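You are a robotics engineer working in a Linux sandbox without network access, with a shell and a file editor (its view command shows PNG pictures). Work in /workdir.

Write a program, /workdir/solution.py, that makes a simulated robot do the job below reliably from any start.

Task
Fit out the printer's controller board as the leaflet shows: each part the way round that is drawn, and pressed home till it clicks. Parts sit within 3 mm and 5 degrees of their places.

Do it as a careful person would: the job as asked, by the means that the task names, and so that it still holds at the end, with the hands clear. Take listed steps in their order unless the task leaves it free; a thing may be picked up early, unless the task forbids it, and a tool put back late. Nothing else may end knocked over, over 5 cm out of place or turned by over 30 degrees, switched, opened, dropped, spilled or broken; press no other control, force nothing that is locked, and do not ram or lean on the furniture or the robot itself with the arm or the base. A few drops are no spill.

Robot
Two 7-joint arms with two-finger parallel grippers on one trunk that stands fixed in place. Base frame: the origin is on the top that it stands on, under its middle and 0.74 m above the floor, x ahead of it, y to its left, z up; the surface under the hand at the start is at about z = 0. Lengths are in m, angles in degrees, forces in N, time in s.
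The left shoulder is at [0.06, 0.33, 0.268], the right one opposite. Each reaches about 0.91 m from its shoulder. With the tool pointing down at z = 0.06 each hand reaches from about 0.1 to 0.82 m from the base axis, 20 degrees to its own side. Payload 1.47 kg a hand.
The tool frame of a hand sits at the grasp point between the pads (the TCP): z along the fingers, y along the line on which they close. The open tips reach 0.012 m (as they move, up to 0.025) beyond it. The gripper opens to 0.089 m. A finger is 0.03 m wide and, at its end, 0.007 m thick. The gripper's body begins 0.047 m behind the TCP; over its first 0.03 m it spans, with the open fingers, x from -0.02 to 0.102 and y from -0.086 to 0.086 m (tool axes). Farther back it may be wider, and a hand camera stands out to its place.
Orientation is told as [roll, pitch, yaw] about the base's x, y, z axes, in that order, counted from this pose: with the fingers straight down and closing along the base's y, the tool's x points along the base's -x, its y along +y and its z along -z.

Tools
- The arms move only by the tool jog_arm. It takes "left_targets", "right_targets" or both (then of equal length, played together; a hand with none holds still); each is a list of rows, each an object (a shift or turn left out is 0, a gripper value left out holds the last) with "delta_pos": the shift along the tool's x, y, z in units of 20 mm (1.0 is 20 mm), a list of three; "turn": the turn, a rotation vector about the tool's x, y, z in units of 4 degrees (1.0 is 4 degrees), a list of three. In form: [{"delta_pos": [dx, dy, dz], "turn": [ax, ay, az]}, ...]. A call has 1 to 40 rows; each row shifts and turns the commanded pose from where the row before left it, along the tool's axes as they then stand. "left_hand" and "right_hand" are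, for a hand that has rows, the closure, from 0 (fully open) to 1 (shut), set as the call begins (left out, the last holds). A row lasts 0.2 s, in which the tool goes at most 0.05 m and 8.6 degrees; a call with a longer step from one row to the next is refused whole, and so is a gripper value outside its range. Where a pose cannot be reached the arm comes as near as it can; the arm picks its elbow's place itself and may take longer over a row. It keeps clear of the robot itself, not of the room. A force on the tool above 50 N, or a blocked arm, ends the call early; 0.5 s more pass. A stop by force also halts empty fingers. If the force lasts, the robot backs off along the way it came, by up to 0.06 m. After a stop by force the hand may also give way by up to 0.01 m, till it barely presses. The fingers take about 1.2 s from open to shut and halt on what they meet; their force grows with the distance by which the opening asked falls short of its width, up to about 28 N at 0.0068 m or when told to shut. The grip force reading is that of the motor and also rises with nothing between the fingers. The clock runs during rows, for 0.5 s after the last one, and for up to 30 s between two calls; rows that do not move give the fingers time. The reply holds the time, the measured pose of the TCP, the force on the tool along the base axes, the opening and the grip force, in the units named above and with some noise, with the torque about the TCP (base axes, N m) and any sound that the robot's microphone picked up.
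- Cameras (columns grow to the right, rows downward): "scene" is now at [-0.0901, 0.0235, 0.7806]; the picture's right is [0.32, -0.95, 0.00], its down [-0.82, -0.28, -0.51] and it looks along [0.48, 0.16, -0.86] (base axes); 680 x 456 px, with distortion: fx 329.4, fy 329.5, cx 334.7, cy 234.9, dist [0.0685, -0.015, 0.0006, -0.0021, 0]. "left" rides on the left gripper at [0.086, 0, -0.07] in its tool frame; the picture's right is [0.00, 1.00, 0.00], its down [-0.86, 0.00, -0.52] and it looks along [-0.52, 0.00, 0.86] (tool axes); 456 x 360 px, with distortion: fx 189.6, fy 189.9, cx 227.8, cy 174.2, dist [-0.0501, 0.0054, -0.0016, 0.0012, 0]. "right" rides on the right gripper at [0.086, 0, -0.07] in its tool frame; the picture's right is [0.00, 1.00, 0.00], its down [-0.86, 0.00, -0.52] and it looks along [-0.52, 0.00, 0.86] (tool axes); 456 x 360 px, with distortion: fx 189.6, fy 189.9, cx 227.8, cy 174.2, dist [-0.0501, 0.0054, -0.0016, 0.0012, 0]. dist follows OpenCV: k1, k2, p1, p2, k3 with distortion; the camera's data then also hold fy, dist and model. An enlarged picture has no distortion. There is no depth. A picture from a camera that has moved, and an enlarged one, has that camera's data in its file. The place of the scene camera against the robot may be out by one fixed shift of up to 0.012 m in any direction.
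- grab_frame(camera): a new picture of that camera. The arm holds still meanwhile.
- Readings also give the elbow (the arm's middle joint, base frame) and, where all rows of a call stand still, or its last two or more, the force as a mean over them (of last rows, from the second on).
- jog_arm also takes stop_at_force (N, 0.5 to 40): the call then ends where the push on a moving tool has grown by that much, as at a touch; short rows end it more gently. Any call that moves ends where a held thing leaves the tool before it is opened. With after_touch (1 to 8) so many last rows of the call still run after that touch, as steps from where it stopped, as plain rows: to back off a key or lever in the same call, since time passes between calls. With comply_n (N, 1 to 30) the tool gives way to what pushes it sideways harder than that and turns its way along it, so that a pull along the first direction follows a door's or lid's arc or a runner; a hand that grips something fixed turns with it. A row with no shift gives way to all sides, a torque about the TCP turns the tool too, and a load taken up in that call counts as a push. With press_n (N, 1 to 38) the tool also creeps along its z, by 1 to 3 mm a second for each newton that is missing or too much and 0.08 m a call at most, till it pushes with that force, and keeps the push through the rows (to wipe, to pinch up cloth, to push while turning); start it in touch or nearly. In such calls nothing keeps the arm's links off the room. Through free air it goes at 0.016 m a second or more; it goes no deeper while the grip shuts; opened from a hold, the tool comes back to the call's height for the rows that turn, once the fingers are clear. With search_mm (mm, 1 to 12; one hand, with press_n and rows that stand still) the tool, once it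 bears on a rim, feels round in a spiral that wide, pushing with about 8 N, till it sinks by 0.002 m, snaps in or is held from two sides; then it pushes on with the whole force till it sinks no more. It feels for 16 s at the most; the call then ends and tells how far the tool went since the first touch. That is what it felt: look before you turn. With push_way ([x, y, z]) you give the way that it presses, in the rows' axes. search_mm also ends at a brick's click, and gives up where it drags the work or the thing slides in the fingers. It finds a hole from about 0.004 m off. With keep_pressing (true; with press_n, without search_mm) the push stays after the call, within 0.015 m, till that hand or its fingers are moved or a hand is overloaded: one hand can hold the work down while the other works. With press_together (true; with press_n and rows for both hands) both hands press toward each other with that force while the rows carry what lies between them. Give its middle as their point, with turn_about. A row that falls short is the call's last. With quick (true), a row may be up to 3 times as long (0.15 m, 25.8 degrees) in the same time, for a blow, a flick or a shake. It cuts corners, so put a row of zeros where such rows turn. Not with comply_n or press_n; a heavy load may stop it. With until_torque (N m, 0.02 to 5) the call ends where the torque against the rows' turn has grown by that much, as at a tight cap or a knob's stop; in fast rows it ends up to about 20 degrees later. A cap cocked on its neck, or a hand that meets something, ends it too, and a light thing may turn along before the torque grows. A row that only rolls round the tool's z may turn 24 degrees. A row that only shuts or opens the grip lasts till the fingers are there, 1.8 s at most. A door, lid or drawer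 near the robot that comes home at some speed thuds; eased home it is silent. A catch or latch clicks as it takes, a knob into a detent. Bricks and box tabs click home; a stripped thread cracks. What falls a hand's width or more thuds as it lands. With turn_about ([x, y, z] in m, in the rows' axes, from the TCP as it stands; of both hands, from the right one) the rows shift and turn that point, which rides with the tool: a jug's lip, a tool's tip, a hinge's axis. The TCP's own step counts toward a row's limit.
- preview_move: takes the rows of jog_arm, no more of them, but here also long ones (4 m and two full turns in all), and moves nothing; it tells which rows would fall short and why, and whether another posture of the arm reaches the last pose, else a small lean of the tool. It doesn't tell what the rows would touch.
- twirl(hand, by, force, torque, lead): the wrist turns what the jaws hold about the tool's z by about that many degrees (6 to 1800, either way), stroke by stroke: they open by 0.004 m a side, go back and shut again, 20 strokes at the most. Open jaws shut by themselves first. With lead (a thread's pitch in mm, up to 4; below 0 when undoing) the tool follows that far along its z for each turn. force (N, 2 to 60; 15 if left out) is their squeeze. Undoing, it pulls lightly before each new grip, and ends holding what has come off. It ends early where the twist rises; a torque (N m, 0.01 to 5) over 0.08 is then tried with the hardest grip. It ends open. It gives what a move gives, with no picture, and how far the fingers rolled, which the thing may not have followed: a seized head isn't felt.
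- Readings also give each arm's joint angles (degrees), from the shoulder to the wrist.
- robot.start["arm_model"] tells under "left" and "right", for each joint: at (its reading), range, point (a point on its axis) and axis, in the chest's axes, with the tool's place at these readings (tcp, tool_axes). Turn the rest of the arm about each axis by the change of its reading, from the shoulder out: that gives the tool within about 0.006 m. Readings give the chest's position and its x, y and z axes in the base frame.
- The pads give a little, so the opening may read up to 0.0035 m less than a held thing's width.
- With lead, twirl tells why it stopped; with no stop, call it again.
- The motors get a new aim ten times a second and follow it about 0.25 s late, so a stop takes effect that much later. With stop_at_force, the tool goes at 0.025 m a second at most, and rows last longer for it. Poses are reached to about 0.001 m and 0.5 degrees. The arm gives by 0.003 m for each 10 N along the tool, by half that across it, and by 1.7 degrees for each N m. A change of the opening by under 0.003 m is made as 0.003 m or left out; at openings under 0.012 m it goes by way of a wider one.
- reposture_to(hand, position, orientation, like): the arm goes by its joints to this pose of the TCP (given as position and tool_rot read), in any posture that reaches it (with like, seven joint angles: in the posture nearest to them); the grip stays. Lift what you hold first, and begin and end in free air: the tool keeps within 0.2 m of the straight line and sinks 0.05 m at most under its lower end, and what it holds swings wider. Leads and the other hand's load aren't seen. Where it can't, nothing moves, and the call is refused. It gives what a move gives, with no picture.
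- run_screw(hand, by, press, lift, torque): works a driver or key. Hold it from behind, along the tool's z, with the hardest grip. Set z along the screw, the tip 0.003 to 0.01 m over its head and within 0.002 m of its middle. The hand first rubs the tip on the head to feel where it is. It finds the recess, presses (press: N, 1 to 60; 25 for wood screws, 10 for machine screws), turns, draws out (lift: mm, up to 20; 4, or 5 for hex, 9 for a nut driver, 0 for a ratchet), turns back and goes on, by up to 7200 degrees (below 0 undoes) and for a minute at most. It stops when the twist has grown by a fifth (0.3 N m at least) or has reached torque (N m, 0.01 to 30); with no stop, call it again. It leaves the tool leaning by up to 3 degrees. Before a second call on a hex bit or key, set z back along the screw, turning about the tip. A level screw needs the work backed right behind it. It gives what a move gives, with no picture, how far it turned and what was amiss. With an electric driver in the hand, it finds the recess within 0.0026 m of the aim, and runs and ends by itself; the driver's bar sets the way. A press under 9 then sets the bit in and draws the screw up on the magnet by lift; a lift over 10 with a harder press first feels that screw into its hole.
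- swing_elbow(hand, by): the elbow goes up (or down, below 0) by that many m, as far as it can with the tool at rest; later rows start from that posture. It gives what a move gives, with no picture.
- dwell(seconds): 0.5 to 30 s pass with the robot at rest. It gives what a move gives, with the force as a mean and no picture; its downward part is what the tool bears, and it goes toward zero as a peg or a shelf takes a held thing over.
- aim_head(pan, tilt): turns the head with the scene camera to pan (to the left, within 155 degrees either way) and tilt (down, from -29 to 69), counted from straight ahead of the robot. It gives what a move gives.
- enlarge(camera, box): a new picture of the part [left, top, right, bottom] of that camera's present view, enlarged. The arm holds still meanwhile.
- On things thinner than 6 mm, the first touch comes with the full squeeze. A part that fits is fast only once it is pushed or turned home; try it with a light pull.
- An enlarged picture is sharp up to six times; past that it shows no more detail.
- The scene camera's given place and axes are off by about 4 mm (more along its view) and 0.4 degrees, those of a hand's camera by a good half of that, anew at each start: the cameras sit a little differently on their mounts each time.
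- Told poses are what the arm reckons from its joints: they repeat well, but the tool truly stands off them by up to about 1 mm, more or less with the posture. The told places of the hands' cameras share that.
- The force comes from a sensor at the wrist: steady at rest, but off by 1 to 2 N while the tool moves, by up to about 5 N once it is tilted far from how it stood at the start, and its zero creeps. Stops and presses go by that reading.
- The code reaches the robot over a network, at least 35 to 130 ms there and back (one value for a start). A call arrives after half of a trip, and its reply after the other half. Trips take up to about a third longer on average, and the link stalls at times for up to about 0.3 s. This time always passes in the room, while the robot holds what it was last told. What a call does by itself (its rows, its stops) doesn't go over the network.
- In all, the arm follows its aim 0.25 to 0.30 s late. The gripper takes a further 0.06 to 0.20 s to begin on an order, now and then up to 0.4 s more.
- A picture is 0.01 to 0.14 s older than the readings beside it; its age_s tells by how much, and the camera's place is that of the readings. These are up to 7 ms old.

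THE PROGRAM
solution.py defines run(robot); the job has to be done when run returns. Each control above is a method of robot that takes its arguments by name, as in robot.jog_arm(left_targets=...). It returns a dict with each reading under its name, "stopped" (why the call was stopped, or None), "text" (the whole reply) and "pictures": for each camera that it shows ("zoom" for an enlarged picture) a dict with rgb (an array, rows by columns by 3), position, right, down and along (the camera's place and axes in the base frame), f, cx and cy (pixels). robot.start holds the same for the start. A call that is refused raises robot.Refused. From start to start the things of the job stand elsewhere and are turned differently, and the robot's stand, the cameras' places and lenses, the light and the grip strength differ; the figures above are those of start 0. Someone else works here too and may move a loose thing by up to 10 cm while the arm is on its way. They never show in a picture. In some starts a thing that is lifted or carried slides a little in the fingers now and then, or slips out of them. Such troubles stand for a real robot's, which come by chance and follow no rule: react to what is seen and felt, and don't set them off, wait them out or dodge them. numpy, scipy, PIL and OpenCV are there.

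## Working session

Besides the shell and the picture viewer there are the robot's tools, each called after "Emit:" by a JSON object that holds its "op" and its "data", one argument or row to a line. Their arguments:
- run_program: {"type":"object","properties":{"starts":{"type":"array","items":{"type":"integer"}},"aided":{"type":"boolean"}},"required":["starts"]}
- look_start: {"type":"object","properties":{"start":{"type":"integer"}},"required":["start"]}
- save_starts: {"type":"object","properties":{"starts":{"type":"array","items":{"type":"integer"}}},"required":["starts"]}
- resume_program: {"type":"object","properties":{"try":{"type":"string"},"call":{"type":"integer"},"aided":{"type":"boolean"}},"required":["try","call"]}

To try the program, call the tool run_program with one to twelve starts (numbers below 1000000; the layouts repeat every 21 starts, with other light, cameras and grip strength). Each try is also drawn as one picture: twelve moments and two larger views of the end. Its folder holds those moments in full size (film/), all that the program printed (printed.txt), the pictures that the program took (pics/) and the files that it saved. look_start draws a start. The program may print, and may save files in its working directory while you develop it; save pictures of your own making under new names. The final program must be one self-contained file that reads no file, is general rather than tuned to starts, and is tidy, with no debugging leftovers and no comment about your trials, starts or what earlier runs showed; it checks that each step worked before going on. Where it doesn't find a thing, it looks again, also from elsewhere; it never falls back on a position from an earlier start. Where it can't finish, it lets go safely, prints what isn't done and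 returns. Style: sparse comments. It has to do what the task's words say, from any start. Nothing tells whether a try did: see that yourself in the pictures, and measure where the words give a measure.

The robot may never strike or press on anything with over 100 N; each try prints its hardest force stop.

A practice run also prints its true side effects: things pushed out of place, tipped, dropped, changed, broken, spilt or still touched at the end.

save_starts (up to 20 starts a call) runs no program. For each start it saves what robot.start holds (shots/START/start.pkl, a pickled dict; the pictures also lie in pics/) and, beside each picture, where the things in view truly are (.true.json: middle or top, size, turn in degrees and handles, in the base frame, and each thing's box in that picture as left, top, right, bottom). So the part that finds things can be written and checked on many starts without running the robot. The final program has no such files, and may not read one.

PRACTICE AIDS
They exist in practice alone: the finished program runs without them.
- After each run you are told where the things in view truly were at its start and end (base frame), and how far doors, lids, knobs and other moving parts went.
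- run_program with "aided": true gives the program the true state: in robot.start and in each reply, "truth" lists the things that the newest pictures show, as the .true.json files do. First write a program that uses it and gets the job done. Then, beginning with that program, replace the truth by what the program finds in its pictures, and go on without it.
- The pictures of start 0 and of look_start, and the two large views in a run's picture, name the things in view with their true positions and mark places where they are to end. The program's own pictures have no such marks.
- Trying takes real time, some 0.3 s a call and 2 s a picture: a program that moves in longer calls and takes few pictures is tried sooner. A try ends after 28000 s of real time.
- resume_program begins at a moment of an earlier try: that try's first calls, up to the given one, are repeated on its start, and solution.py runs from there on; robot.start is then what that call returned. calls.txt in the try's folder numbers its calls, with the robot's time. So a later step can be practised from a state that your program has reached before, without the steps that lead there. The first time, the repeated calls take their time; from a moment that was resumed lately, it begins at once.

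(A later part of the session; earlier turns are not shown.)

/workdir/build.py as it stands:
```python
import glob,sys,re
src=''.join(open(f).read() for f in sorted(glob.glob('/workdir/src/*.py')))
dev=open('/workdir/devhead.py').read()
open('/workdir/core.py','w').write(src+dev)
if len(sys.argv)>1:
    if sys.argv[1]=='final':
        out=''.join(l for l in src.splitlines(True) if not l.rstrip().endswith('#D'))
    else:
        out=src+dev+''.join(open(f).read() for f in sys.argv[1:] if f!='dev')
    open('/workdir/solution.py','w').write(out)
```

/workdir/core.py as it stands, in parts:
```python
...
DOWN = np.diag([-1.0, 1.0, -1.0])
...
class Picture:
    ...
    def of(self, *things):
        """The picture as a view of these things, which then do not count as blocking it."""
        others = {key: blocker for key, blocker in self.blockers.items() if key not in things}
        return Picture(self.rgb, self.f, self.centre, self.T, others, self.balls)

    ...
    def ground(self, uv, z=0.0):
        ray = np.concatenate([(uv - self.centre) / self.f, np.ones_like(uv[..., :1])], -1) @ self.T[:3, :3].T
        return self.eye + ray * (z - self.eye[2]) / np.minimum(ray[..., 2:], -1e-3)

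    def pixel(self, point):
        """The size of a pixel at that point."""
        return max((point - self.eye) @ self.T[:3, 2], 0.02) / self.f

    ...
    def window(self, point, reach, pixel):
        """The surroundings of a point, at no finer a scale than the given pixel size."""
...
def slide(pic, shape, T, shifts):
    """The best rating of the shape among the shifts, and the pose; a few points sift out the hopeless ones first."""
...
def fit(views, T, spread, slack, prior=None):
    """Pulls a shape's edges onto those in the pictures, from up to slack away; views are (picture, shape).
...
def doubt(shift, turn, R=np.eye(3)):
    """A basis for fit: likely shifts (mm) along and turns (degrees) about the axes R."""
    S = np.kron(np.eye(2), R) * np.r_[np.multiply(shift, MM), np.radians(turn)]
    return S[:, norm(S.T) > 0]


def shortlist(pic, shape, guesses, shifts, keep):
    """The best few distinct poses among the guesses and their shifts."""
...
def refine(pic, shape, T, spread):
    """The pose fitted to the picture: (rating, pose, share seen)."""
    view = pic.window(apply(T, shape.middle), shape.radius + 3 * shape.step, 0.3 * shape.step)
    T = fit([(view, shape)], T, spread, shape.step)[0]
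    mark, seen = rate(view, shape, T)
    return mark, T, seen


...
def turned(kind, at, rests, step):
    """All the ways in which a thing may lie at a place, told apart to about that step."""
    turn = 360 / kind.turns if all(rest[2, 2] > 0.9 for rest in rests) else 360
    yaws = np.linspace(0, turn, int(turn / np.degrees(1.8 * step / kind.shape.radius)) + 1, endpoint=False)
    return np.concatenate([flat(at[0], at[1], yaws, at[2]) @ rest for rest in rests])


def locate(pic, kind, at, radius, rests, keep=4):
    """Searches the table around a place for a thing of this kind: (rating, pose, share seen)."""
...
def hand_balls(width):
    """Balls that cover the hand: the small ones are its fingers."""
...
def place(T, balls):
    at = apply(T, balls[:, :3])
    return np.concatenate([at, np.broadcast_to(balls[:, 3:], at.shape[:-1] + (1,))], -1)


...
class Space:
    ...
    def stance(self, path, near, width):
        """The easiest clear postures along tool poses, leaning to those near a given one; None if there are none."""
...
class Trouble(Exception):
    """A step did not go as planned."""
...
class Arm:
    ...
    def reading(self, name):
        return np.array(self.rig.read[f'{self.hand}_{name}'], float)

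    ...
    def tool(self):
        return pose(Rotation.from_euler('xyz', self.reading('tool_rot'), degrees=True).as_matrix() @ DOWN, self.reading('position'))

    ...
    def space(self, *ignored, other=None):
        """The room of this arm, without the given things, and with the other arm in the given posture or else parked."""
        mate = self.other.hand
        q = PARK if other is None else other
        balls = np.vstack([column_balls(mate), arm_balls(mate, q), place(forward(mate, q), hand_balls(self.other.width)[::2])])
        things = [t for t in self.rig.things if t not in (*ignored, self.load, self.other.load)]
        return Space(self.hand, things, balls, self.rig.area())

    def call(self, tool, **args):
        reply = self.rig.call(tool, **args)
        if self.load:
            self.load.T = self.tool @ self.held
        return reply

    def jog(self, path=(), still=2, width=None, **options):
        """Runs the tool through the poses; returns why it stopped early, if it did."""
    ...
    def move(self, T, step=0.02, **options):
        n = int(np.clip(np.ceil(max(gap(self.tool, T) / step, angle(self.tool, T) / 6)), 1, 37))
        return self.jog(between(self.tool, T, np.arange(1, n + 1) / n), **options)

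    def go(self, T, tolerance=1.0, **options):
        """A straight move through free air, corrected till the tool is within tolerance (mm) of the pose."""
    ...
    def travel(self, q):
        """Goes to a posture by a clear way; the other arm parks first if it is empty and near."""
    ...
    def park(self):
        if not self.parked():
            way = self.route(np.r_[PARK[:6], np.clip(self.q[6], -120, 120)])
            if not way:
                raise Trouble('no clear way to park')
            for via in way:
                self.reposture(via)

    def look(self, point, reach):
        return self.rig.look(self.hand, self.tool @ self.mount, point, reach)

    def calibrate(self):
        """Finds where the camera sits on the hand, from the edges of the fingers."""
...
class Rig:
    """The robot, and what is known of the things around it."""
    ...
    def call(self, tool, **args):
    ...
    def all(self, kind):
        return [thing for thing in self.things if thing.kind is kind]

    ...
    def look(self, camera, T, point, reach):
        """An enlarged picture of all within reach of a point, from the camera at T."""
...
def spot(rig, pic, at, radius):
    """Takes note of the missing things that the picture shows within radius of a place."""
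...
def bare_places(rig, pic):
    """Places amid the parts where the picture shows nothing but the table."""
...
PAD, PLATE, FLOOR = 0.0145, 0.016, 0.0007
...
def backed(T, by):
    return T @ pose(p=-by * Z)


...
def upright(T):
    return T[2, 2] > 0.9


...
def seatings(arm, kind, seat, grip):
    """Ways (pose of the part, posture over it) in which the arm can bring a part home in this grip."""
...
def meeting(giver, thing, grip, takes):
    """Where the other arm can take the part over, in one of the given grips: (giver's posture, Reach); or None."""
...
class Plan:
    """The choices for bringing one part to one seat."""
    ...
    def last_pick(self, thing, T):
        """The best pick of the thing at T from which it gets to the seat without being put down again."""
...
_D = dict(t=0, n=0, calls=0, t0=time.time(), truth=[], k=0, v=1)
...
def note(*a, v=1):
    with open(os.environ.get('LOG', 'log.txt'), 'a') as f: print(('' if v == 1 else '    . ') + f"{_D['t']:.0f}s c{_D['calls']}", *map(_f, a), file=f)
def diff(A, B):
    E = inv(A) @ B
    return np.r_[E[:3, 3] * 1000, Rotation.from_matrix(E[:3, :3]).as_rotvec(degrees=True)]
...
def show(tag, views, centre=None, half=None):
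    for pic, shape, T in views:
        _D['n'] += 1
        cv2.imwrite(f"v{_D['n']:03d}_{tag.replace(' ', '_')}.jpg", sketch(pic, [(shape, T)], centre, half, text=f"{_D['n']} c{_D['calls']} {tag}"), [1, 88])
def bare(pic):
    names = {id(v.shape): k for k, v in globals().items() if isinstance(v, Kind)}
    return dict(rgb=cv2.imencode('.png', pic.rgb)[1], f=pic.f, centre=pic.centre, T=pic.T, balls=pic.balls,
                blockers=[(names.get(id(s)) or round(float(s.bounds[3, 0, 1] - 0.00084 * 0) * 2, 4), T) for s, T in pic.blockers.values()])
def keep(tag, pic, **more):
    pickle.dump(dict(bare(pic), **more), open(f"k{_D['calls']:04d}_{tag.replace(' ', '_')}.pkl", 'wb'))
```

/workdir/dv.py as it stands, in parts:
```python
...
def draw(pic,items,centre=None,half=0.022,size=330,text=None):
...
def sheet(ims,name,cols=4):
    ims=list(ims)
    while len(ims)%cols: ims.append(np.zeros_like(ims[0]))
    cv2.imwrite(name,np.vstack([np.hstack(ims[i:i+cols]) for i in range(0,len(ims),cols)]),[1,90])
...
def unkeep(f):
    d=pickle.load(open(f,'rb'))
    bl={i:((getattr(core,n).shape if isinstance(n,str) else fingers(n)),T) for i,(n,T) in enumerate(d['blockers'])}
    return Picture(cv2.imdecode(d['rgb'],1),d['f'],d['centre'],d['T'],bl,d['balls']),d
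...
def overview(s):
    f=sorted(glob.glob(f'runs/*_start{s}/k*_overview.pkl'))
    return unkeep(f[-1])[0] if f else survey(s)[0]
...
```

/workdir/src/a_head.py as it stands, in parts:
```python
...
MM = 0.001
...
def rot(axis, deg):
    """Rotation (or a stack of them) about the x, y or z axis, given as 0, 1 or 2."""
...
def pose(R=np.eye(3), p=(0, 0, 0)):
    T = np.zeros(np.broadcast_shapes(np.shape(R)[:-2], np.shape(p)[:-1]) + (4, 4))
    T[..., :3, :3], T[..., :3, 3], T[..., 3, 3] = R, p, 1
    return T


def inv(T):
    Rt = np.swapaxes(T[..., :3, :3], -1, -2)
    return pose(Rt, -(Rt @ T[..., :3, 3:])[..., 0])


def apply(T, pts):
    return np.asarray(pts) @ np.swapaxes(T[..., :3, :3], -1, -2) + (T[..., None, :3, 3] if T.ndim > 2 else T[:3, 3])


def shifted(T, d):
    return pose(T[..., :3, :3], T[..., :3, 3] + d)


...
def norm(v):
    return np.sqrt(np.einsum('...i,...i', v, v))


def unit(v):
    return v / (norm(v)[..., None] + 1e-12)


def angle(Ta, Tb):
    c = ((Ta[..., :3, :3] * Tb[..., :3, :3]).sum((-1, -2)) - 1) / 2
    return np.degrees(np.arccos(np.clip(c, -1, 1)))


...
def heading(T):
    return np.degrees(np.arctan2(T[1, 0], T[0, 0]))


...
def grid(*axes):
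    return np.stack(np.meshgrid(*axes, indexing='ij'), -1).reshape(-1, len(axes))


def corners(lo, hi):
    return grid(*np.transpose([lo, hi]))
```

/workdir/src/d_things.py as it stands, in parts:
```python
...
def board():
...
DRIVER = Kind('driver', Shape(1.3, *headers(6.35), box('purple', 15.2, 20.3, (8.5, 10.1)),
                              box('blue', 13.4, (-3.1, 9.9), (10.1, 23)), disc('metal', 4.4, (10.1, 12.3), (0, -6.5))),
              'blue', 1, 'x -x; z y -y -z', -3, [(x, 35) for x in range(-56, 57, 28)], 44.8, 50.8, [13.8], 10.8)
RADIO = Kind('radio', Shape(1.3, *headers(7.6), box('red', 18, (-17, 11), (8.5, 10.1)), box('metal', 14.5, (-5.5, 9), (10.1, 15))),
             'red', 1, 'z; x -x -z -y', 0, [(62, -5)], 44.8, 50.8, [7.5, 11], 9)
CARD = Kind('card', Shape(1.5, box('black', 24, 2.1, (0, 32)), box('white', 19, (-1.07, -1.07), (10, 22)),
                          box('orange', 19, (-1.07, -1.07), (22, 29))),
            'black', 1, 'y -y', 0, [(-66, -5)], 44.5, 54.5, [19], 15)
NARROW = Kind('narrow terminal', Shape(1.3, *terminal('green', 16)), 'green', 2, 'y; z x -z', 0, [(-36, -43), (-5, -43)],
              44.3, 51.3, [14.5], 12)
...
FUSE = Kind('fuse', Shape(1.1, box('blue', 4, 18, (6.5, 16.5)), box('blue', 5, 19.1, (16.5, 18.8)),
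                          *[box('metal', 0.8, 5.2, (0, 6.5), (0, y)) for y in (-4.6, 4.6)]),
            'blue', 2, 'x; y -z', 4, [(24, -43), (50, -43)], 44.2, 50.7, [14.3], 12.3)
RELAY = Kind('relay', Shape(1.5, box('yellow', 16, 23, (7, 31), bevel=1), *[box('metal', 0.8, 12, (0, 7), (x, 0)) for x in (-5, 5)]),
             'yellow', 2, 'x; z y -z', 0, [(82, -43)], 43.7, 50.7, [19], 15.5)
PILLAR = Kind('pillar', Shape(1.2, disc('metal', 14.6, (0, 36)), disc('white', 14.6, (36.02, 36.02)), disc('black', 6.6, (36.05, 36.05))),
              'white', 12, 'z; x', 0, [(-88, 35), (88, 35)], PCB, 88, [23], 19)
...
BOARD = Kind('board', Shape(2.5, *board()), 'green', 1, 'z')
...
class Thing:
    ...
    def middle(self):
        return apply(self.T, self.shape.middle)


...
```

```bash
cd /workdir && cat > src/j_look.py <<'E'


# ---------------------------------------------------------------- close looks

def rest_of(T, shape):
    """The way a thing lies, apart from its place and heading."""
    return shifted(T, -apply(T, shape.middle) * (1, 1, 0))


def follow_up(pic, thing, radius, least=0.55):
    """Finds a thing again near where it was; returns whether it is there."""
    kind, view = thing.kind, pic.of(thing)
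    rest = min(kind.rests, key=lambda rest: norm(rest[2, :3] - thing.T[2, :3]))
    level = thing.T[2, 3] - rest[2, 3]
    at = thing.middle * (1, 1, 0) + level * (level > 0.02) * Z
    mark, T, seen = locate(view, kind, at, radius, [rest] + [r for r in kind.usual if r is not rest], 2 if kind.large else 4)
    note('again', kind.name, mark, seen, diff(thing.T, T), v=2)  #D
    if mark < least * max(seen, 0.5):
        return False
    thing.T = min(T @ kind.alike, key=lambda T: angle(T, thing.T))
    pic.blockers[thing] = thing.shape, thing.T
    return True


def sharpen(pics, thing, spread, slack=1.2):
    """Fits a thing's pose closely to the pictures; returns the share of its edges that were found."""
    views = [(pic.of(thing).window(thing.middle, thing.shape.radius + 0.006, 0.14 * MM), thing.shape) for pic in pics]
    T = fit(views, thing.T, spread, slack * MM)[0]
    T, found = fit(views, T, spread, 0.5 * MM, thing.T)
    note('fit', thing.kind.name, found, diff(pose(p=thing.middle), pose(T[:3, :3] @ thing.T[:3, :3].T, apply(T, thing.shape.middle))), v=2)  #D
    show('fit ' + thing.kind.name, [(pics[-1].of(thing), thing.shape, T)], pics[-1].ground(pics[-1].size / 2.0, thing.middle[2]) if thing.kind.large else None, min(thing.shape.radius * 1.3, pics[-1].size[1] / 2 * pics[-1].pixel(thing.middle)))  #D
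    thing.T = T
    return found


def check_load(arm):
    """Measures how the load sits in the fingers, where it may have slid or turned."""
    thing, R = arm.load, arm.tool[:3, :3]
    shape, before = thing.shape, arm.tool @ arm.held
    pic = arm.look(thing.middle, shape.radius + 0.008)
    keep('held ' + thing.kind.name, pic, tool=arm.tool, held=arm.held, q=arm.q)  #D
    view = pic.of(thing).window(thing.middle, shape.radius + 0.012, 0.3 * shape.step)
    pivot = arm.tool @ pose(p=0.018 * Z)
    guesses = pivot @ pose(rot(1, np.arange(-40, 41, 8.0))) @ inv(pivot) @ before
    shifts = grid(np.arange(-3, 3.1) * MM, [0], np.arange(-4, 11) * MM) @ R.T
    slid = max((refine(view, shape, T, doubt((1, 0.4, 3), (1, 10, 1), R)) for T in shortlist(view, shape, guesses, shifts, 2)),
               key=lambda t: t[0])
    stayed = refine(view, shape, before, doubt((0.6, 0.4, 0.6), (1, 1.5, 1), R))
    note('held', thing.kind.name, 'stayed', stayed[0], stayed[2], 'slid', slid[0], diff(arm.tool @ pose(p=apply(arm.held, shape.middle)), pose(slid[1][:3, :3] @ arm.held[:3, :3].T, apply(slid[1], shape.middle))), v=2)  #D
    if slid[0] > stayed[0] + 0.15:
        thing.T = slid[1]
    found = sharpen([pic], thing, doubt((0.6, 0.4, 0.8), (1.5, 3, 1.5), R))
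    arm.held = inv(arm.tool) @ thing.T
    return found
E
cat > src/k_skills.py <<'E'


# ---------------------------------------------------------------- handling

LYING = doubt((3, 3, 0.7), (0.7, 0.7, 5))


def shut(arm, thing, grip):
    """Closes the fingers on a thing and makes sure that they have it."""
    arm.jog(still=1, width=0)
    arm.jog(still=2)
    note('shut', arm.hand, thing.kind.name, arm.width * 1000, 'for', grip.width * 1000, 'F', arm.reading('grip_force'), arm.reading('contact_force'))  #D
    if not -0.004 < arm.width - grip.width < 0.002:
        raise Trouble(f'the fingers did not close on the {thing.kind.name}')
    arm.load, arm.held = thing, inv(arm.tool) @ thing.T
    arm.held[1, 3] += grip.held[1, 3] - arm.held[1, 3] + (grip.held - arm.held)[1, :3] @ thing.shape.middle


def release(arm, by=0.008):
    arm.load = None
    arm.jog(still=1, width=arm.width + by)
    arm.jog(still=1)


def pick(way, thing, first):
    """Takes a thing from the table; the hand is over it, and first is a picture from there."""
    arm, grip = way.arm, way.grip
    arm.go(backed(thing.T @ inv(grip.held), 0.012 + np.ptp(apply(thing.T, corners(thing.shape.lo, thing.shape.hi))[:, 2])),
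           width=way.opening)
    pic = arm.look(thing.middle, thing.shape.radius + 0.008)
    keep('pick ' + thing.kind.name, pic, tool=arm.tool, T0=thing.T, first=bare(first))  #D
    if sharpen([first, pic], thing, LYING) < 0.3:
        raise Trouble(f'the {thing.kind.name} is not where it was')
    target = thing.T @ inv(grip.held)
    tips = place(target, hand_balls(way.opening))
    spare = (tips[:, 2] - tips[:, 3]).min()
    if arm.move(backed(target, 0.002), step=0.004, stop_at_force=5):
        raise Trouble('the fingers met something')
    arm.go(backed(target, 0.002), tolerance=0.4)
    if spare < 0.003:
        if arm.move(shifted(target, -(spare + 0.002) * Z), step=0.0008, stop_at_force=3):
            note('touch', diff(target, arm.tool), spare * 1000, arm.reading('contact_force'), v=2)  #D
            target = shifted(target, (arm.tool[2, 3] - target[2, 3] + max(spare, FLOOR)) * Z)
    arm.go(target, tolerance=0.4)
    shut(arm, thing, grip)
    arm.go(shifted(arm.tool, 0.03 * Z), tolerance=3, step=0.01)
    check_load(arm)
    arm.go(shifted(arm.tool, 0.07 * Z), tolerance=3)


def hand_over(giver, q, way):
    """Passes the part to the other hand, which takes it by its top."""
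    thing, taker, grip = giver.load, way.arm, way.grip
    giver.travel(q)
    giver.jog()
    check_load(giver)
    taker.grip(way.opening)
    taker.travel(way.q)
    taker.jog()
    first = taker.look(thing.middle, thing.shape.radius + 0.012)
    keep('meet ' + thing.kind.name, first, tool=taker.tool, T0=thing.T)  #D
    view = first.of(thing).window(thing.middle, thing.shape.radius + 0.008, 0.4 * thing.shape.step)
    thing.T = slide(view, thing.shape, thing.T, grid(*[np.arange(-5, 5.1, 0.7) * MM] * 2, [0]) @ first.T[:3, :3].T)[1]
    spread = doubt((1.5, 1.5, 1.5), (1.5, 1.5, 1.5))
    sharpen([first], thing, spread)
    taker.go(backed(thing.T @ inv(grip.held), 0.014))
    pic = taker.look(thing.middle, thing.shape.radius + 0.008)
    keep('take ' + thing.kind.name, pic, tool=taker.tool, T0=thing.T)  #D
    if sharpen([first, pic], thing, spread) < 0.3:
        raise Trouble(f'the {thing.kind.name} is not where the other hand should have it')
    target = thing.T @ inv(grip.held)
    if taker.move(target, step=0.002, stop_at_force=4):
        raise Trouble('the hands met')
    taker.go(target, tolerance=0.4)
    shut(taker, thing, grip)
    release(giver)
    giver.go(backed(giver.tool, 0.07), tolerance=3)
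    check_load(taker)
E
cat > x3.py <<'E'

def fetch(rig, plan, thing):
    for _ in range(3):
        way = plan.pick(thing)
        note('way', way.arm.hand, way.q, way.opening * 1000, way.grip.width * 1000)
        way.arm.travel(way.q); way.arm.grip(way.opening)
        T0 = thing.T
        pic = way.arm.look(thing.middle, thing.shape.radius + 0.03)
        if thing.kind is CARD: keep('card', pic, T0=thing.T); sharpen([pic], thing, doubt((8, 8, .5), (.5, .5, 3)), 4)
        else: follow_up(pic, thing, 0.02)
        if angle(T0, thing.T) < 15: break
    pick(way, thing, pic)
    return way

def probe(arm, kind, seat, grip):
    rig = arm.rig; board = rig.all(BOARD)[0]; thing = arm.load
    T, q = seatings(arm, kind, seat, grip._replace(held=arm.held))[0]
    seat = inv(board.T) @ T
    arm.travel(q); arm.jog()
    wide = arm.look(T[:3, 3], 0.11)
    keep('board', wide, T0=board.T)
    follow_up(wide, board, 0.02)
    sharpen([wide], board, doubt((3, 3, 1), (.4, .4, 2)))
    check_load(arm)
    goal = lambda h: shifted(board.T @ seat, h * Z) @ inv(arm.held)
    arm.go(goal(kind.travel + 0.008))
    pic = arm.look(apply(board.T @ seat, (kind.travel + 0.01) * Z), 0.035)
    keep('seat ' + kind.name, pic, T0=board.T, tool=arm.tool, held=arm.held, seat=seat)
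    sharpen([pic], board, doubt((1, 1, 1), (.15, .15, .5)))
    arm.go(goal(kind.travel + 0.002), tolerance=0.3)
    h = kind.travel + 0.002
    while h > -0.014:
        d = 0.001 if h < 0.012 or h > kind.travel - 0.004 else 0.005
        h -= d
        r = arm.call('jog_arm', **{arm.hand + '_targets': [{'delta_pos': [0, 0, d / 0.02]}, {}, {}]})
        F = arm.reading('contact_force')
        note('down', h * 1000, diff(goal(0), arm.tool), F, arm.width * 1000, [l for l in r['text'].splitlines() if 'sound' in l or 'click' in l or 'hear' in l])
        if F[2] > 38 or r['stopped']: break
    show('home', [(arm.look(thing.middle, 0.025).of(thing), thing.shape, board.T @ seat)])
    arm.move(backed(arm.tool, max(F[2], 0) * 0.0003))
    release(arm, 0.005)
    arm.go(backed(arm.tool, 0.035), tolerance=3)
    thing.T, thing.seat = board.T @ seat, seat
    pic = arm.look(thing.middle, 0.03)
    keep('fitted ' + kind.name, pic, T0=board.T, seat=seat)
    sharpen([pic], thing, doubt((1, 1, 3), (2, 2, 2)), 2)
    arm.go(backed(arm.tool, 0.05), tolerance=3)

def begin(robot):
    rig = Rig(robot)
    rig.call('jog_arm', **{a.hand + '_targets': [{'delta_pos': [0, 0, -(0.40 - a.tool[2, 3]) / 0.02 / 4]}] * 4 for a in rig.arms})
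    for a in rig.arms: a.calibrate()
    for a in rig.arms: a.park()
    pic = rig.overview(10, 56)
    keep('overview', pic)
    spot(rig, pic, np.array([0.4, 0.05, 0]), 0.65)
    rig.bare = bare_places(rig, pic)
    off = [x for x in robot.start['truth'] if 'board' in x['name']][0]['centre'] - rig.all(BOARD)[0].middle
    for t in rig.things: t.T = shifted(t.T, off * (1, 1, 0))
    return rig

def run(robot):
    rig = begin(robot)
    arm = rig.arms[0]
    for i, (p, yaw) in enumerate((((0.2, 0.12, 0.16), -140), ((0.22, -0.06, 0.2), 160))):
        T = pose(rot(2, yaw + 180) @ DOWN @ rot(1, -25), p)
        T = max((pose(rot(2, y) @ DOWN @ rot(1, -25), p) for y in range(0, 360, 10)), key=lambda T: (T @ arm.mount)[:3, 2] @ unit(np.array([0, 0, .1]) - (T @ arm.mount)[:3, 3]))
        qs = arm.space().stance([T], arm.q, 0.02)
        if qs is not None:
            arm.travel(qs[0]); arm.jog(); keep('mast', arm.look(np.array([0, 0, .1]), 0.2))
    for kind in (RADIO, PILLAR, CARD, DRIVER, FUSE, NARROW, RELAY):
      try:
        seat = kind.seats[0]; plan = Plan(rig, kind, seat)
        thing = next((t for t in rig.all(kind) if plan.last_pick(t, t.T)), None)
        note('==', kind.name, thing and thing.middle * 1000, time.time() - _D['t0'])
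        if not thing: continue
        way = fetch(rig, plan, thing); arm, grip = way.arm, way.grip
        if not upright(thing.T):
            q, way = meeting(arm, thing, grip._replace(held=arm.held), plan.takes[arm.other])
            hand_over(arm, q, way); arm, grip = way.arm, way.grip
        probe(arm, kind, seat, grip)
      except Trouble as e:
        note('TROUBLE', e); print('trouble', e); return
E
python build.py x3.py && python -c "import core"
```

```text
(no output)
```

Emit:
{"op": "run_program", "data": {
  "starts": [3],
  "aided": true
}}

```text
start 3: the program ran to its end; ended at 223 s after 160 calls; force stops 0; side effects: none; picture: runs/015_start3/film.png
truly, at the start (base frame, m): controller board middle [0.34, 0.27, 0.044], turned -134.0 degrees; pillar middle [0.265, 0.132, 0.018], turned -176.0 degrees; pillar middle [0.291, 0.092, 0.018], turned -53.0 degrees; yellow relay middle [0.217, 0.174, 0.008], turned -15.0 degrees; motor driver middle [0.592, 0.546, 0.008], turned 140.0 degrees; motor driver middle [0.714, 0.428, 0.008], turned -114.0 degrees; wide terminal middle [0.701, 0.482, 0.007], turned -28.0 degrees; motor driver middle [0.482, 0.486, 0.008], turned -154.0 degrees; motor driver middle [0.426, 0.182, 0.008], turned 166.0 degrees; blue fuse middle [0.255, 0.017, 0.002], turned 145.0 degrees; blue fuse middle [0.572, 0.371, 0.002], turned 80.0 degrees; radio module middle [0.191, 0.072, 0.008], turned -81.0 degrees; motor driver middle [0.53, 0.314, 0.008], turned 112.0 degrees; narrow terminal middle [0.228, -0.101, 0.007], turned 10.0 degrees; narrow terminal middle [0.354, 0.136, 0.007], turned -88.0 degrees; memory card middle [0.331, 0.002, 0.02], turned -143.0 degrees
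truly, at the end (base frame, m): controller board middle [0.34, 0.27, 0.044], turned -134.0 degrees; pillar middle [0.265, 0.132, 0.018], turned -176.0 degrees; pillar middle [0.426, 0.31, 0.06], turned -10.0 degrees; yellow relay middle [0.217, 0.174, 0.008], turned -15.0 degrees; motor driver middle [0.592, 0.546, 0.008], turned 140.0 degrees; motor driver middle [0.714, 0.428, 0.008], turned -114.0 degrees; wide terminal middle [0.701, 0.482, 0.007], turned -28.0 degrees; motor driver middle [0.482, 0.486, 0.008], turned -154.0 degrees; motor driver middle [0.426, 0.182, 0.008], turned 166.0 degrees; blue fuse middle [0.255, 0.017, 0.002], turned 145.0 degrees; blue fuse middle [0.572, 0.371, 0.002], turned 80.0 degrees; radio module middle [0.293, 0.229, 0.055], turned -134.0 degrees; motor driver middle [0.53, 0.314, 0.008], turned 112.0 degrees; narrow terminal middle [0.228, -0.101, 0.007], turned 10.0 degrees; narrow terminal middle [0.354, 0.136, 0.007], turned -88.0 degrees; memory card middle [0.331, 0.002, 0.02], turned -143.0 degrees
trouble the card is not where it was
```

```bash
cd /workdir && cat > vs.py <<'E'
import sys,glob,cv2,numpy as np
# vs.py RUN pattern [first last] [size]
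d=glob.glob(f'runs/{sys.argv[1]}')[0]; pat=sys.argv[2] if len(sys.argv)>2 else ''
fs=sorted(f for f in glob.glob(d+'/**/v*.jpg',recursive=True) if any(p in f.split('/')[-1] for p in pat.split(',')))
if len(sys.argv)>4: fs=[f for f in fs if int(sys.argv[3])<=int(f.split('/')[-1][1:4])<=int(sys.argv[4])]
n=int(sys.argv[5]) if len(sys.argv)>5 else 260
ims=[cv2.resize(cv2.imread(f),(n,n),interpolation=cv2.INTER_AREA) for f in fs[:36]]; c=min(len(ims),1600//n)
while len(ims)%c: ims.append(np.zeros_like(ims[0]))
cv2.imwrite('tmp/a.jpg',np.vstack([np.hstack(ims[i:i+c]) for i in range(0,len(ims),c)]),[1,90]); print(len(fs))
E
grep -v "find\|rep " runs/015_start3/log.txt | cut -c1-170; python vs.py 015_start3 "" 5 40
```

```text
6s c5 mount left [-2.0 -1.2 0.7 0.0 -0.0 -0.0] 0.88
11s c9 mount right [1.0 -0.0 -2.0 -0.2 -0.0 0.1] 0.94
18s c21 sweep leaflet 1.49 [506.6 46.7 1.1]
18s c21 sweep board 2.09 [340.4 263.3 -2.9]
18s c21 sweep fan bridge 0.98 [739.0 292.8 -0.9]
18s c21 sweep holder 1.12 [366.5 22.2 1.3]
57s c28 == radio [188.8 72.0 7.8] 180.66
57s c28 way left [58.4 -29.7 4.7 159.5 3.0 50.1 71.1] 26.50 14.50
    . 61s c31 again radio 1.05 1.00 [0.4 1.9 0.0 -0.3 -0.1 -1.0]
    . 63s c33 fit radio 0.85 [-0.5 -0.1 -0.9 -0.3 -0.2 0.3]
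78s c44 shut left radio 14.80 for 14.50 F [27.7] [0.5 0.0 -0.4]
    . 80s c46 held radio stayed 0.78 0.74 slid 0.83 [-1.7 0.0 2.1 0.2 -0.6 0.2]
    . 80s c46 fit radio 0.86 [-0.1 -0.1 -0.5 0.5 -0.5 -0.3]
    . 87s c51 again board 1.37 0.86 [0.6 0.2 2.1 -0.0 -0.3 0.6]
    . 87s c51 fit board 0.73 [-0.0 0.4 -0.6 0.3 -0.3 -0.2]
    . 87s c52 held radio stayed 0.78 0.74 slid 0.62 [10.3 0.2 2.0 0.1 43.3 -0.0]
    . 87s c52 fit radio 0.93 [-0.2 0.3 -0.5 0.5 0.8 0.1]
    . 92s c55 fit board 0.66 [-0.1 -0.4 0.1 -0.0 0.0 -0.1]
98s c60 down 7.00 [-0.0 -0.2 -7.2 0.2 0.3 0.1] [0.4 0.2 -0.1] 14.80 []
99s c61 down 6.00 [0.3 0.1 -6.1 0.2 0.3 0.1] [-0.2 0.5 2.0] 14.80 []
100s c62 down 5.00 [0.3 0.1 -6.0 0.2 0.3 0.1] [-0.5 0.5 2.9] 14.80 []
102s c63 down 4.00 [0.4 -0.2 -5.4 0.2 0.3 0.1] [-1.0 0.6 4.4] 14.80 []
103s c64 down 3.00 [0.7 0.1 -4.9 0.1 0.3 0.1] [-1.9 1.1 7.0] 14.80 []
104s c65 down 2.00 [0.7 0.1 -4.9 0.1 0.3 0.1] [-2.0 1.1 7.1] 14.80 []
105s c66 down 1.00 [1.1 -0.0 -4.5 0.1 0.2 0.1] [-3.6 1.7 10.3] 14.80 []
106s c67 down 0.00 [1.4 -0.1 -4.2 -0.0 0.3 0.1] [-6.0 -0.5 13.2] 14.80 []
108s c68 down -1.00 [1.3 -0.1 -4.2 0.1 0.4 0.1] [-3.4 0.9 12.7] 14.80 []
109s c69 down -2.00 [1.3 -0.1 -4.1 0.1 0.4 0.1] [-4.9 1.8 15.6] 14.80 []
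110s c70 down -3.00 [1.3 -0.1 -4.1 0.1 0.4 0.1] [-5.9 2.5 18.6] 14.80 []
112s c71 down -4.00 [1.3 -0.1 -4.1 0.2 0.4 0.1] [-7.5 2.9 21.3] 14.80 []
113s c72 down -5.00 [1.3 -0.1 -4.1 0.2 0.4 0.1] [-8.8 3.5 24.2] 14.80 []
114s c73 down -6.00 [1.3 -0.1 -4.1 0.2 0.4 0.1] [-10.1 4.1 27.0] 14.80 []
115s c74 down -7.00 [1.4 -0.1 -4.1 0.1 0.3 0.1] [-14.1 3.6 31.1] 14.80 []
116s c75 down -8.00 [1.4 -0.1 -4.1 0.1 0.3 0.1] [-12.4 5.3 33.0] 14.80 []
118s c76 down -9.00 [1.4 -0.1 -4.1 0.1 0.3 0.1] [-13.9 6.1 35.4] 14.80 []
119s c77 down -10.00 [1.4 -0.1 -4.1 0.1 0.3 0.1] [-15.1 6.6 38.4] 14.80 []
    . 125s c84 fit radio 0.62 [1.3 -0.8 0.9 0.6 1.3 -0.7]
127s c85 == pillar [289.2 91.9 18.3] 450.54
127s c85 way left [43.0 -21.7 3.2 151.5 1.3 50.0 -56.9] 26.59 14.59
    . 135s c88 again pillar 0.82 1.00 [0.8 -0.5 0.6 0.3 0.2 -17.1]
    . 136s c90 fit pillar 0.78 [0.3 0.2 -0.9 -0.1 -0.0 -1.0]
152s c101 shut left pillar 14.40 for 14.59 F [28.1] [0.3 0.2 -0.4]
    . 154s c103 held pillar stayed 0.59 0.94 slid 0.65 [-1.3 0.1 1.7 0.1 0.4 -0.0]
    . 154s c103 fit pillar 0.84 [-0.1 0.3 -0.6 -0.1 -0.2 -0.0]
    . 159s c107 again board 1.07 0.75 [-1.3 0.6 0.8 -0.2 0.1 -1.8]
    . 159s c107 fit board 0.50 [0.0 0.3 0.3 -0.0 0.1 -0.2]
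    . 159s c108 held pillar stayed 0.68 0.94 slid 0.67 [-0.8 0.1 1.0 -0.2 0.3 -0.0]
    . 159s c108 fit pillar 0.79 [-0.2 0.2 -0.5 -0.3 -0.1 0.0]
    . 162s c110 fit board 0.51 [-0.2 -0.2 0.1 0.0 0.0 0.6]
166s c113 down 48.00 [-0.7 -0.8 -48.3 -0.1 0.0 -0.1] [-0.1 0.2 -0.3] 14.40 []
167s c114 down 47.00 [-0.7 -0.5 -47.0 -0.1 0.0 -0.1] [0.4 0.3 0.0] 14.40 []
168s c115 down 46.00 [-0.6 -0.5 -46.2 -0.1 0.0 -0.1] [0.2 0.4 0.0] 14.40 []
170s c116 down 45.00 [-0.3 -0.7 -46.0 -0.1 0.1 -0.1] [0.6 0.4 1.6] 14.40 []
171s c117 down 44.00 [-0.4 -0.6 -46.0 -0.1 0.1 -0.1] [0.6 0.3 2.2] 14.40 []
172s c118 down 43.00 [-0.2 -0.8 -46.0 -0.1 0.0 -0.1] [-0.8 0.3 5.2] 14.40 []
173s c119 down 38.00 [1.2 -1.5 -45.7 0.0 0.2 -0.1] [-1.4 -0.5 13.8] 14.40 []
174s c120 down 33.00 [3.7 -1.7 -44.3 0.0 0.6 -0.1] [-1.6 -3.3 20.1] 14.40 []
176s c121 down 28.00 [6.5 -1.7 -41.4 0.1 1.1 0.0] [1.3 -7.8 22.3] 14.40 []
177s c122 down 23.00 [2.1 -0.4 -34.8 -0.4 0.6 -0.1] [-8.1 -4.1 23.2] 14.40 []
178s c123 down 18.00 [1.9 -0.4 -34.5 -0.3 0.6 -0.1] [-11.9 -3.1 32.8] 14.40 []
179s c124 down 13.00 [0.2 0.2 -13.2 -0.1 0.1 -0.1] [2.0 -2.2 -0.1] 14.40 []
181s c125 down 8.00 [0.4 -0.1 -8.9 -0.1 0.1 -0.1] [1.2 -2.6 1.0] 14.40 []
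182s c126 down 7.00 [0.5 -0.1 -8.1 -0.1 0.1 -0.1] [1.4 -1.9 1.1] 14.40 []
183s c127 down 6.00 [0.3 0.1 -6.5 -0.1 0.1 -0.1] [1.5 -2.4 0.8] 14.40 []
184s c128 down 5.00 [0.5 -0.1 -5.6 -0.1 0.1 -0.1] [1.2 -2.1 0.7] 14.40 []
186s c129 down 4.00 [0.5 -0.3 -4.7 -0.1 0.1 -0.1] [1.2 -2.5 0.8] 14.40 []
187s c130 down 3.00 [0.3 -0.2 -3.6 -0.1 0.1 -0.1] [0.8 -2.4 1.0] 14.40 []
188s c131 down 2.00 [0.5 -0.4 -2.8 -0.1 0.1 -0.1] [1.0 -2.6 0.8] 14.40 []
189s c132 down 1.00 [0.4 -0.2 -2.1 -0.1 0.1 -0.1] [0.7 -2.6 1.0] 14.40 []
191s c133 down -0.00 [0.4 -0.4 -1.4 -0.1 0.1 -0.1] [1.0 -2.6 1.2] 14.40 []
192s c134 down -1.00 [0.5 -0.3 0.3 -0.2 0.1 -0.1] [1.3 -2.7 1.0] 14.40 []
193s c135 down -2.00 [0.7 -0.4 1.2 -0.1 0.1 -0.1] [1.5 -2.7 1.0] 14.40 []
194s c136 down -3.00 [0.5 -0.3 1.8 -0.1 0.1 -0.1] [1.2 -2.9 0.7] 14.40 []
196s c137 down -4.00 [0.5 -0.2 3.3 -0.1 0.1 -0.1] [0.9 -2.9 0.8] 14.40 []
197s c138 down -5.00 [0.5 -0.3 3.9 -0.2 0.1 -0.1] [0.9 -3.0 0.7] 14.40 []
198s c139 down -6.00 [0.4 0.1 4.9 0.0 0.1 -0.1] [2.2 -3.0 0.7] 14.40 []
199s c140 down -7.00 [0.5 -0.3 6.4 -0.1 0.1 -0.1] [1.3 -2.6 1.1] 14.40 []
201s c141 down -8.00 [0.7 -0.2 7.4 -0.2 0.1 -0.1] [1.0 -2.9 0.9] 14.40 []
202s c142 down -9.00 [0.3 0.1 7.8 -0.1 0.1 -0.1] [2.6 -3.0 0.8] 14.40 []
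203s c143 down -10.00 [0.3 0.1 8.9 -0.1 0.1 -0.1] [0.8 -2.9 2.8] 14.40 []
204s c144 down -11.00 [0.3 -0.1 8.9 -0.2 0.0 -0.1] [-0.6 -2.8 5.4] 14.40 []
206s c145 down -12.00 [0.4 -0.3 8.9 -0.2 0.0 -0.1] [-1.7 -2.7 7.9] 14.40 []
207s c146 down -13.00 [0.4 -0.3 8.9 -0.2 0.1 -0.1] [-1.1 -2.2 9.1] 14.40 []
208s c147 down -14.00 [0.4 -0.3 8.9 -0.2 0.0 -0.1] [-2.1 -2.4 11.6] 14.40 []
    . 213s c153 fit pillar 0.82 [-0.2 0.5 3.2 -0.4 -0.1 -0.0]
214s c154 == card [328.7 1.3 21.2] 805.31
214s c154 way left [48.4 -3.7 2.3 134.3 0.2 48.7 -92.6] 14.12 2.12
    . 220s c157 fit card 0.00 [0.0 0.0 0.0 0.0 0.0 0.0]
    . 223s c160 fit card 0.00 [0.0 0.0 0.0 0.0 0.0 0.0]
223s c160 TROUBLE the card is not where it was
16
```

View /workdir/tmp/a.jpg

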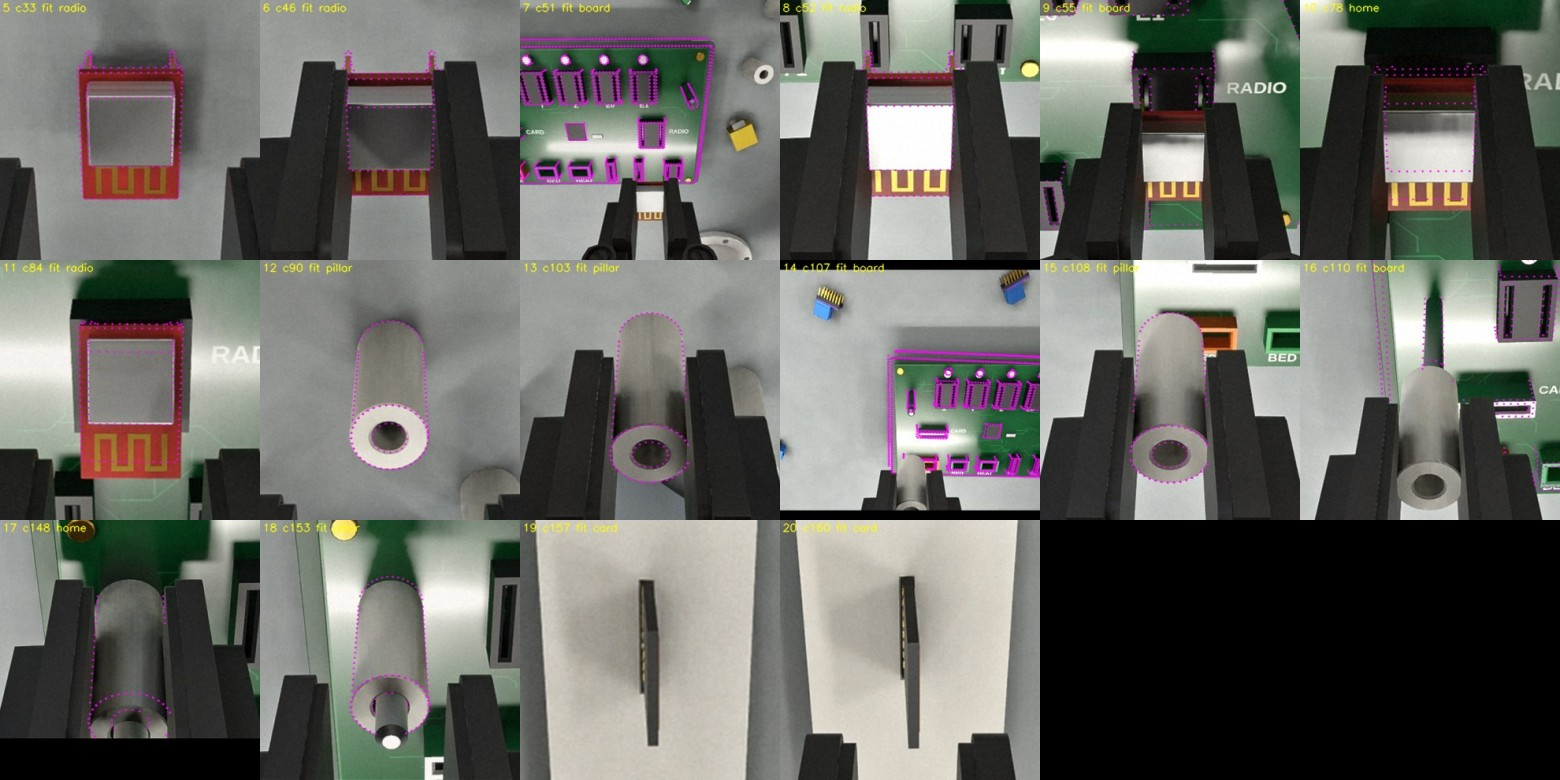

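```bash
cd /workdir && cat > x4.py <<'E'

def run(robot):
    def J(tag, rows, **k):
        r = robot.jog_arm(left_targets=rows, **k)
        extra = [l for l in r['text'].splitlines() if not l.startswith(('left_', 'right', 'chest', 'head', 't:', 'left j'))]
        note(tag, r['t'], np.array(r['left_position']) * 1000, r['left_tool_rot'], r['left_contact_force'], r['left_width'], r['stopped'], extra, [k for k in r if not k.startswith(('left_', 'right', 'chest', 'head', 'left j'))] if extra else '')
        return r
    J('now', [{}] * 2)
    J('search', [{}] * 3, press_n=38, search_mm=2)
    J('after', [{}] * 2)
    J('press', [{}] * 10, press_n=38)
    J('after', [{}] * 2)
    J('open', [{}], left_hand=0.72)
    J('up', [{'delta_pos': [0, 0, -0.3]}] * 2 + [{}] * 2)
    J('shut', [{}], left_hand=0.93)
    J('touch', [{'delta_pos': [0, 0, 0.05]}] * 15, stop_at_force=4)
    for i in range(8):
        r = J('push', [{'delta_pos': [0, 0, 0.1]}, {}, {}])
        if r['stopped'] or r['left_contact_force'][2] > 46: break
    J('up', [{'delta_pos': [0, 0, -0.5]}] * 4 + [{}] * 2)
    robot.enlarge(camera='left', box=[180, 130, 276, 206])
E
python build.py x4.py
```

```text
(no output)
```

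Emit:
{"op": "resume_program", "data": {
  "try": "015_start3",
  "call": 65,
  "aided": true
}}

```text
start 3: the program ran to its end; ended at 135 s after 19 calls; force stops 0; side effects: wb radio is still touched; picture: runs/016_start3/film.png
truly, at the start (base frame, m): controller board middle [0.34, 0.27, 0.044], turned -134.0 degrees; pillar middle [0.265, 0.132, 0.018], turned -176.0 degrees; pillar middle [0.291, 0.092, 0.018], turned -53.0 degrees; yellow relay middle [0.217, 0.174, 0.008], turned -15.0 degrees; motor driver middle [0.592, 0.546, 0.008], turned 140.0 degrees; motor driver middle [0.714, 0.428, 0.008], turned -114.0 degrees; wide terminal middle [0.701, 0.482, 0.007], turned -28.0 degrees; motor driver middle [0.482, 0.486, 0.008], turned -154.0 degrees; motor driver middle [0.426, 0.182, 0.008], turned 166.0 degrees; blue fuse middle [0.255, 0.017, 0.002], turned 145.0 degrees; blue fuse middle [0.572, 0.371, 0.002], turned 80.0 degrees; radio module middle [0.191, 0.072, 0.008], turned -81.0 degrees; motor driver middle [0.53, 0.314, 0.008], turned 112.0 degrees; narrow terminal middle [0.228, -0.101, 0.007], turned 10.0 degrees; narrow terminal middle [0.354, 0.136, 0.007], turned -88.0 degrees; memory card middle [0.331, 0.002, 0.02], turned -143.0 degrees
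truly, at the end (base frame, m): controller board middle [0.34, 0.27, 0.044], turned -134.0 degrees; pillar middle [0.265, 0.132, 0.018], turned -176.0 degrees; pillar middle [0.291, 0.092, 0.018], turned -53.0 degrees; yellow relay middle [0.217, 0.174, 0.008], turned -15.0 degrees; motor driver middle [0.592, 0.546, 0.008], turned 140.0 degrees; motor driver middle [0.714, 0.428, 0.008], turned -114.0 degrees; wide terminal middle [0.701, 0.482, 0.007], turned -28.0 degrees; motor driver middle [0.482, 0.486, 0.008], turned -154.0 degrees; motor driver middle [0.426, 0.182, 0.008], turned 166.0 degrees; blue fuse middle [0.255, 0.017, 0.002], turned 145.0 degrees; blue fuse middle [0.572, 0.371, 0.002], turned 80.0 degrees; radio module middle [0.292, 0.229, 0.084], turned -134.0 degrees; motor driver middle [0.53, 0.314, 0.008], turned 112.0 degrees; narrow terminal middle [0.228, -0.101, 0.007], turned 10.0 degrees; narrow terminal middle [0.354, 0.136, 0.007], turned -88.0 degrees; memory card middle [0.331, 0.002, 0.02], turned -143.0 degrees
```

```bash
cd /workdir && cat $(ls -d runs/* | tail -1)/log.txt | cut -c7-420
```

```text
now 105.10 [294.7 227.2 84.8] [0.0, 0.9, 136.0] [-2.2, 1.2, 7.1] 0.01 None [] 
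search 112.20 [293.9 227.0 84.0] [-1.3, 1.1, 135.6] [0.8, 0.2, 0.3] 0.01 stopped in row 3 (left hand): it sank and bears again, or is held from two sides; the commanded pose is now the measured one ['the left tool went since the first touch: [-0.0006, -0.0003, -0.001]', 'stopped in row 3 (left hand): it sank and bears again, or is held from two sides; the commanded pose is now the measured one'] ['stopped', 'te
after 113.30 [293.9 227.0 84.0] [-1.3, 1.1, 135.6] [0.4, 0.8, -0.3] 0.01 None [] 
press 115.90 [294.2 226.9 83.9] [-1.3, 0.9, 135.6] [-17.3, 9.9, 39.9] 0.01 None [] 
after 117.00 [294.2 226.9 83.9] [-1.3, 0.9, 135.6] [-17.4, 9.8, 39.9] 0.01 None [] 
open 119.10 [294.0 227.0 84.4] [-1.3, 0.8, 135.6] [0.1, 0.3, -0.2] 0.02 None [] 
up 120.50 [294.1 226.9 82.5] [-1.3, 0.9, 135.6] [0.0, 0.2, 0.0] 0.02 None [] 
shut 121.90 [294.2 227.0 82.5] [-1.3, 0.9, 135.6] [0.7, 1.1, 0.4] 0.02 None [] 
touch 123.20 [294.2 226.6 81.1] [-1.3, 0.9, 135.6] [0.5, 0.1, 0.2] 0.02 stopped in row 3 (left hand): the force on the tool changed by as much as was asked; the commanded pose now lies on the row's line, as far along as the tool got ["stopped in row 3 (left hand): the force on the tool changed by as much as was asked; the commanded pose now lies on the row's line, as far along as the tool got"] ['stopped', 'tex
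push 124.40 [294.3 226.6 81.0] [-1.3, 0.8, 135.6] [-2.0, 1.6, 5.4] 0.02 None [] 
push 125.60 [294.2 226.6 81.0] [-1.3, 0.8, 135.6] [-4.7, 2.7, 11.3] 0.02 None [] 
push 126.90 [294.3 226.6 81.0] [-1.3, 0.8, 135.6] [-7.2, 4.2, 17.7] 0.02 None [] 
push 128.10 [294.1 227.0 80.2] [-1.2, 0.8, 135.6] [-9.0, 5.3, 21.2] 0.02 None [] 
push 129.30 [294.2 227.1 79.5] [-1.2, 0.8, 135.6] [-10.9, 6.2, 24.3] 0.02 None [] 
push 130.60 [293.9 227.2 78.8] [-1.2, 0.8, 135.7] [-12.0, 6.7, 26.9] 0.02 None [] 
push 132.00 [294.0 227.1 76.1] [-1.2, 0.6, 135.8] [-13.5, 7.8, 28.5] 0.02 None [] 
push 133.20 [294.1 227.2 76.0] [-1.1, 0.6, 135.9] [-15.2, 9.1, 33.9] 0.02 None [] 
up 135.10 [292.8 226.4 105.0] [-1.4, 1.3, 135.7] [0.1, 0.3, -0.7] 0.02 None [] 
```

```bash
cd /workdir && cat > t14.py <<'E'
from dv import *
fs=sorted(glob.glob('runs/015_start3/**/k*.pkl',recursive=True)); print([f.split('/')[-1] for f in fs])
ims=[]
for f in fs:
    if 'fitted_radio' in f or 'seat_radio' in f:
        pic,d=unkeep(f); c=apply(d['T0']@d['seat'],[0,0,0.008])
        pic.rgb=np.uint8(255*(pic.rgb/255)**0.5); ims.append(draw(pic,[],c,0.022,520))
im=cv2.imread('runs/015_start3/pics/078_zoom.png'); im=np.uint8(255*(im/255)**0.5); ims.append(cv2.resize(im[:300,78:378],(520,520),interpolation=cv2.INTER_CUBIC))
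ims+=[cv2.resize(cv2.copyMakeBorder(unkeep(f)[0].rgb[...,::-1],48,48,0,0,0),(520,520)) for f in fs if 'mast' in f]
sheet(ims,'tmp/a.jpg',3)
E
python t14.py
```

```text
['k0021_overview.pkl', 'k0025_mast.pkl', 'k0028_mast.pkl', 'k0033_pick_radio.pkl', 'k0046_held_radio.pkl', 'k0051_board.pkl', 'k0052_held_radio.pkl', 'k0055_seat_radio.pkl', 'k0084_fitted_radio.pkl', 'k0090_pick_pillar.pkl', 'k0103_held_pillar.pkl', 'k0107_board.pkl', 'k0108_held_pillar.pkl', 'k0110_seat_pillar.pkl', 'k0153_fitted_pillar.pkl', 'k0157_card.pkl', 'k0160_pick_card.pkl'][ WARN:0@1.052] global loadsave.cpp:275 findDecoder imread_('runs/015_start3/pics/078_zoom.png'): can't open/read file: check file path/integrity
Traceback (most recent call last):
  File "/workdir/t14.py", line 8, in <module>
    im=cv2.imread('runs/015_start3/pics/078_zoom.png'); im=np.uint8(255*(im/255)**0.5); ims.append(cv2.resize(im[:300,78:378],(520,520),interpolation=cv2.INTER_CUBIC))
                                                                         ~~^~~~
TypeError: unsupported operand type(s) for /: 'NoneType' and 'int'
```

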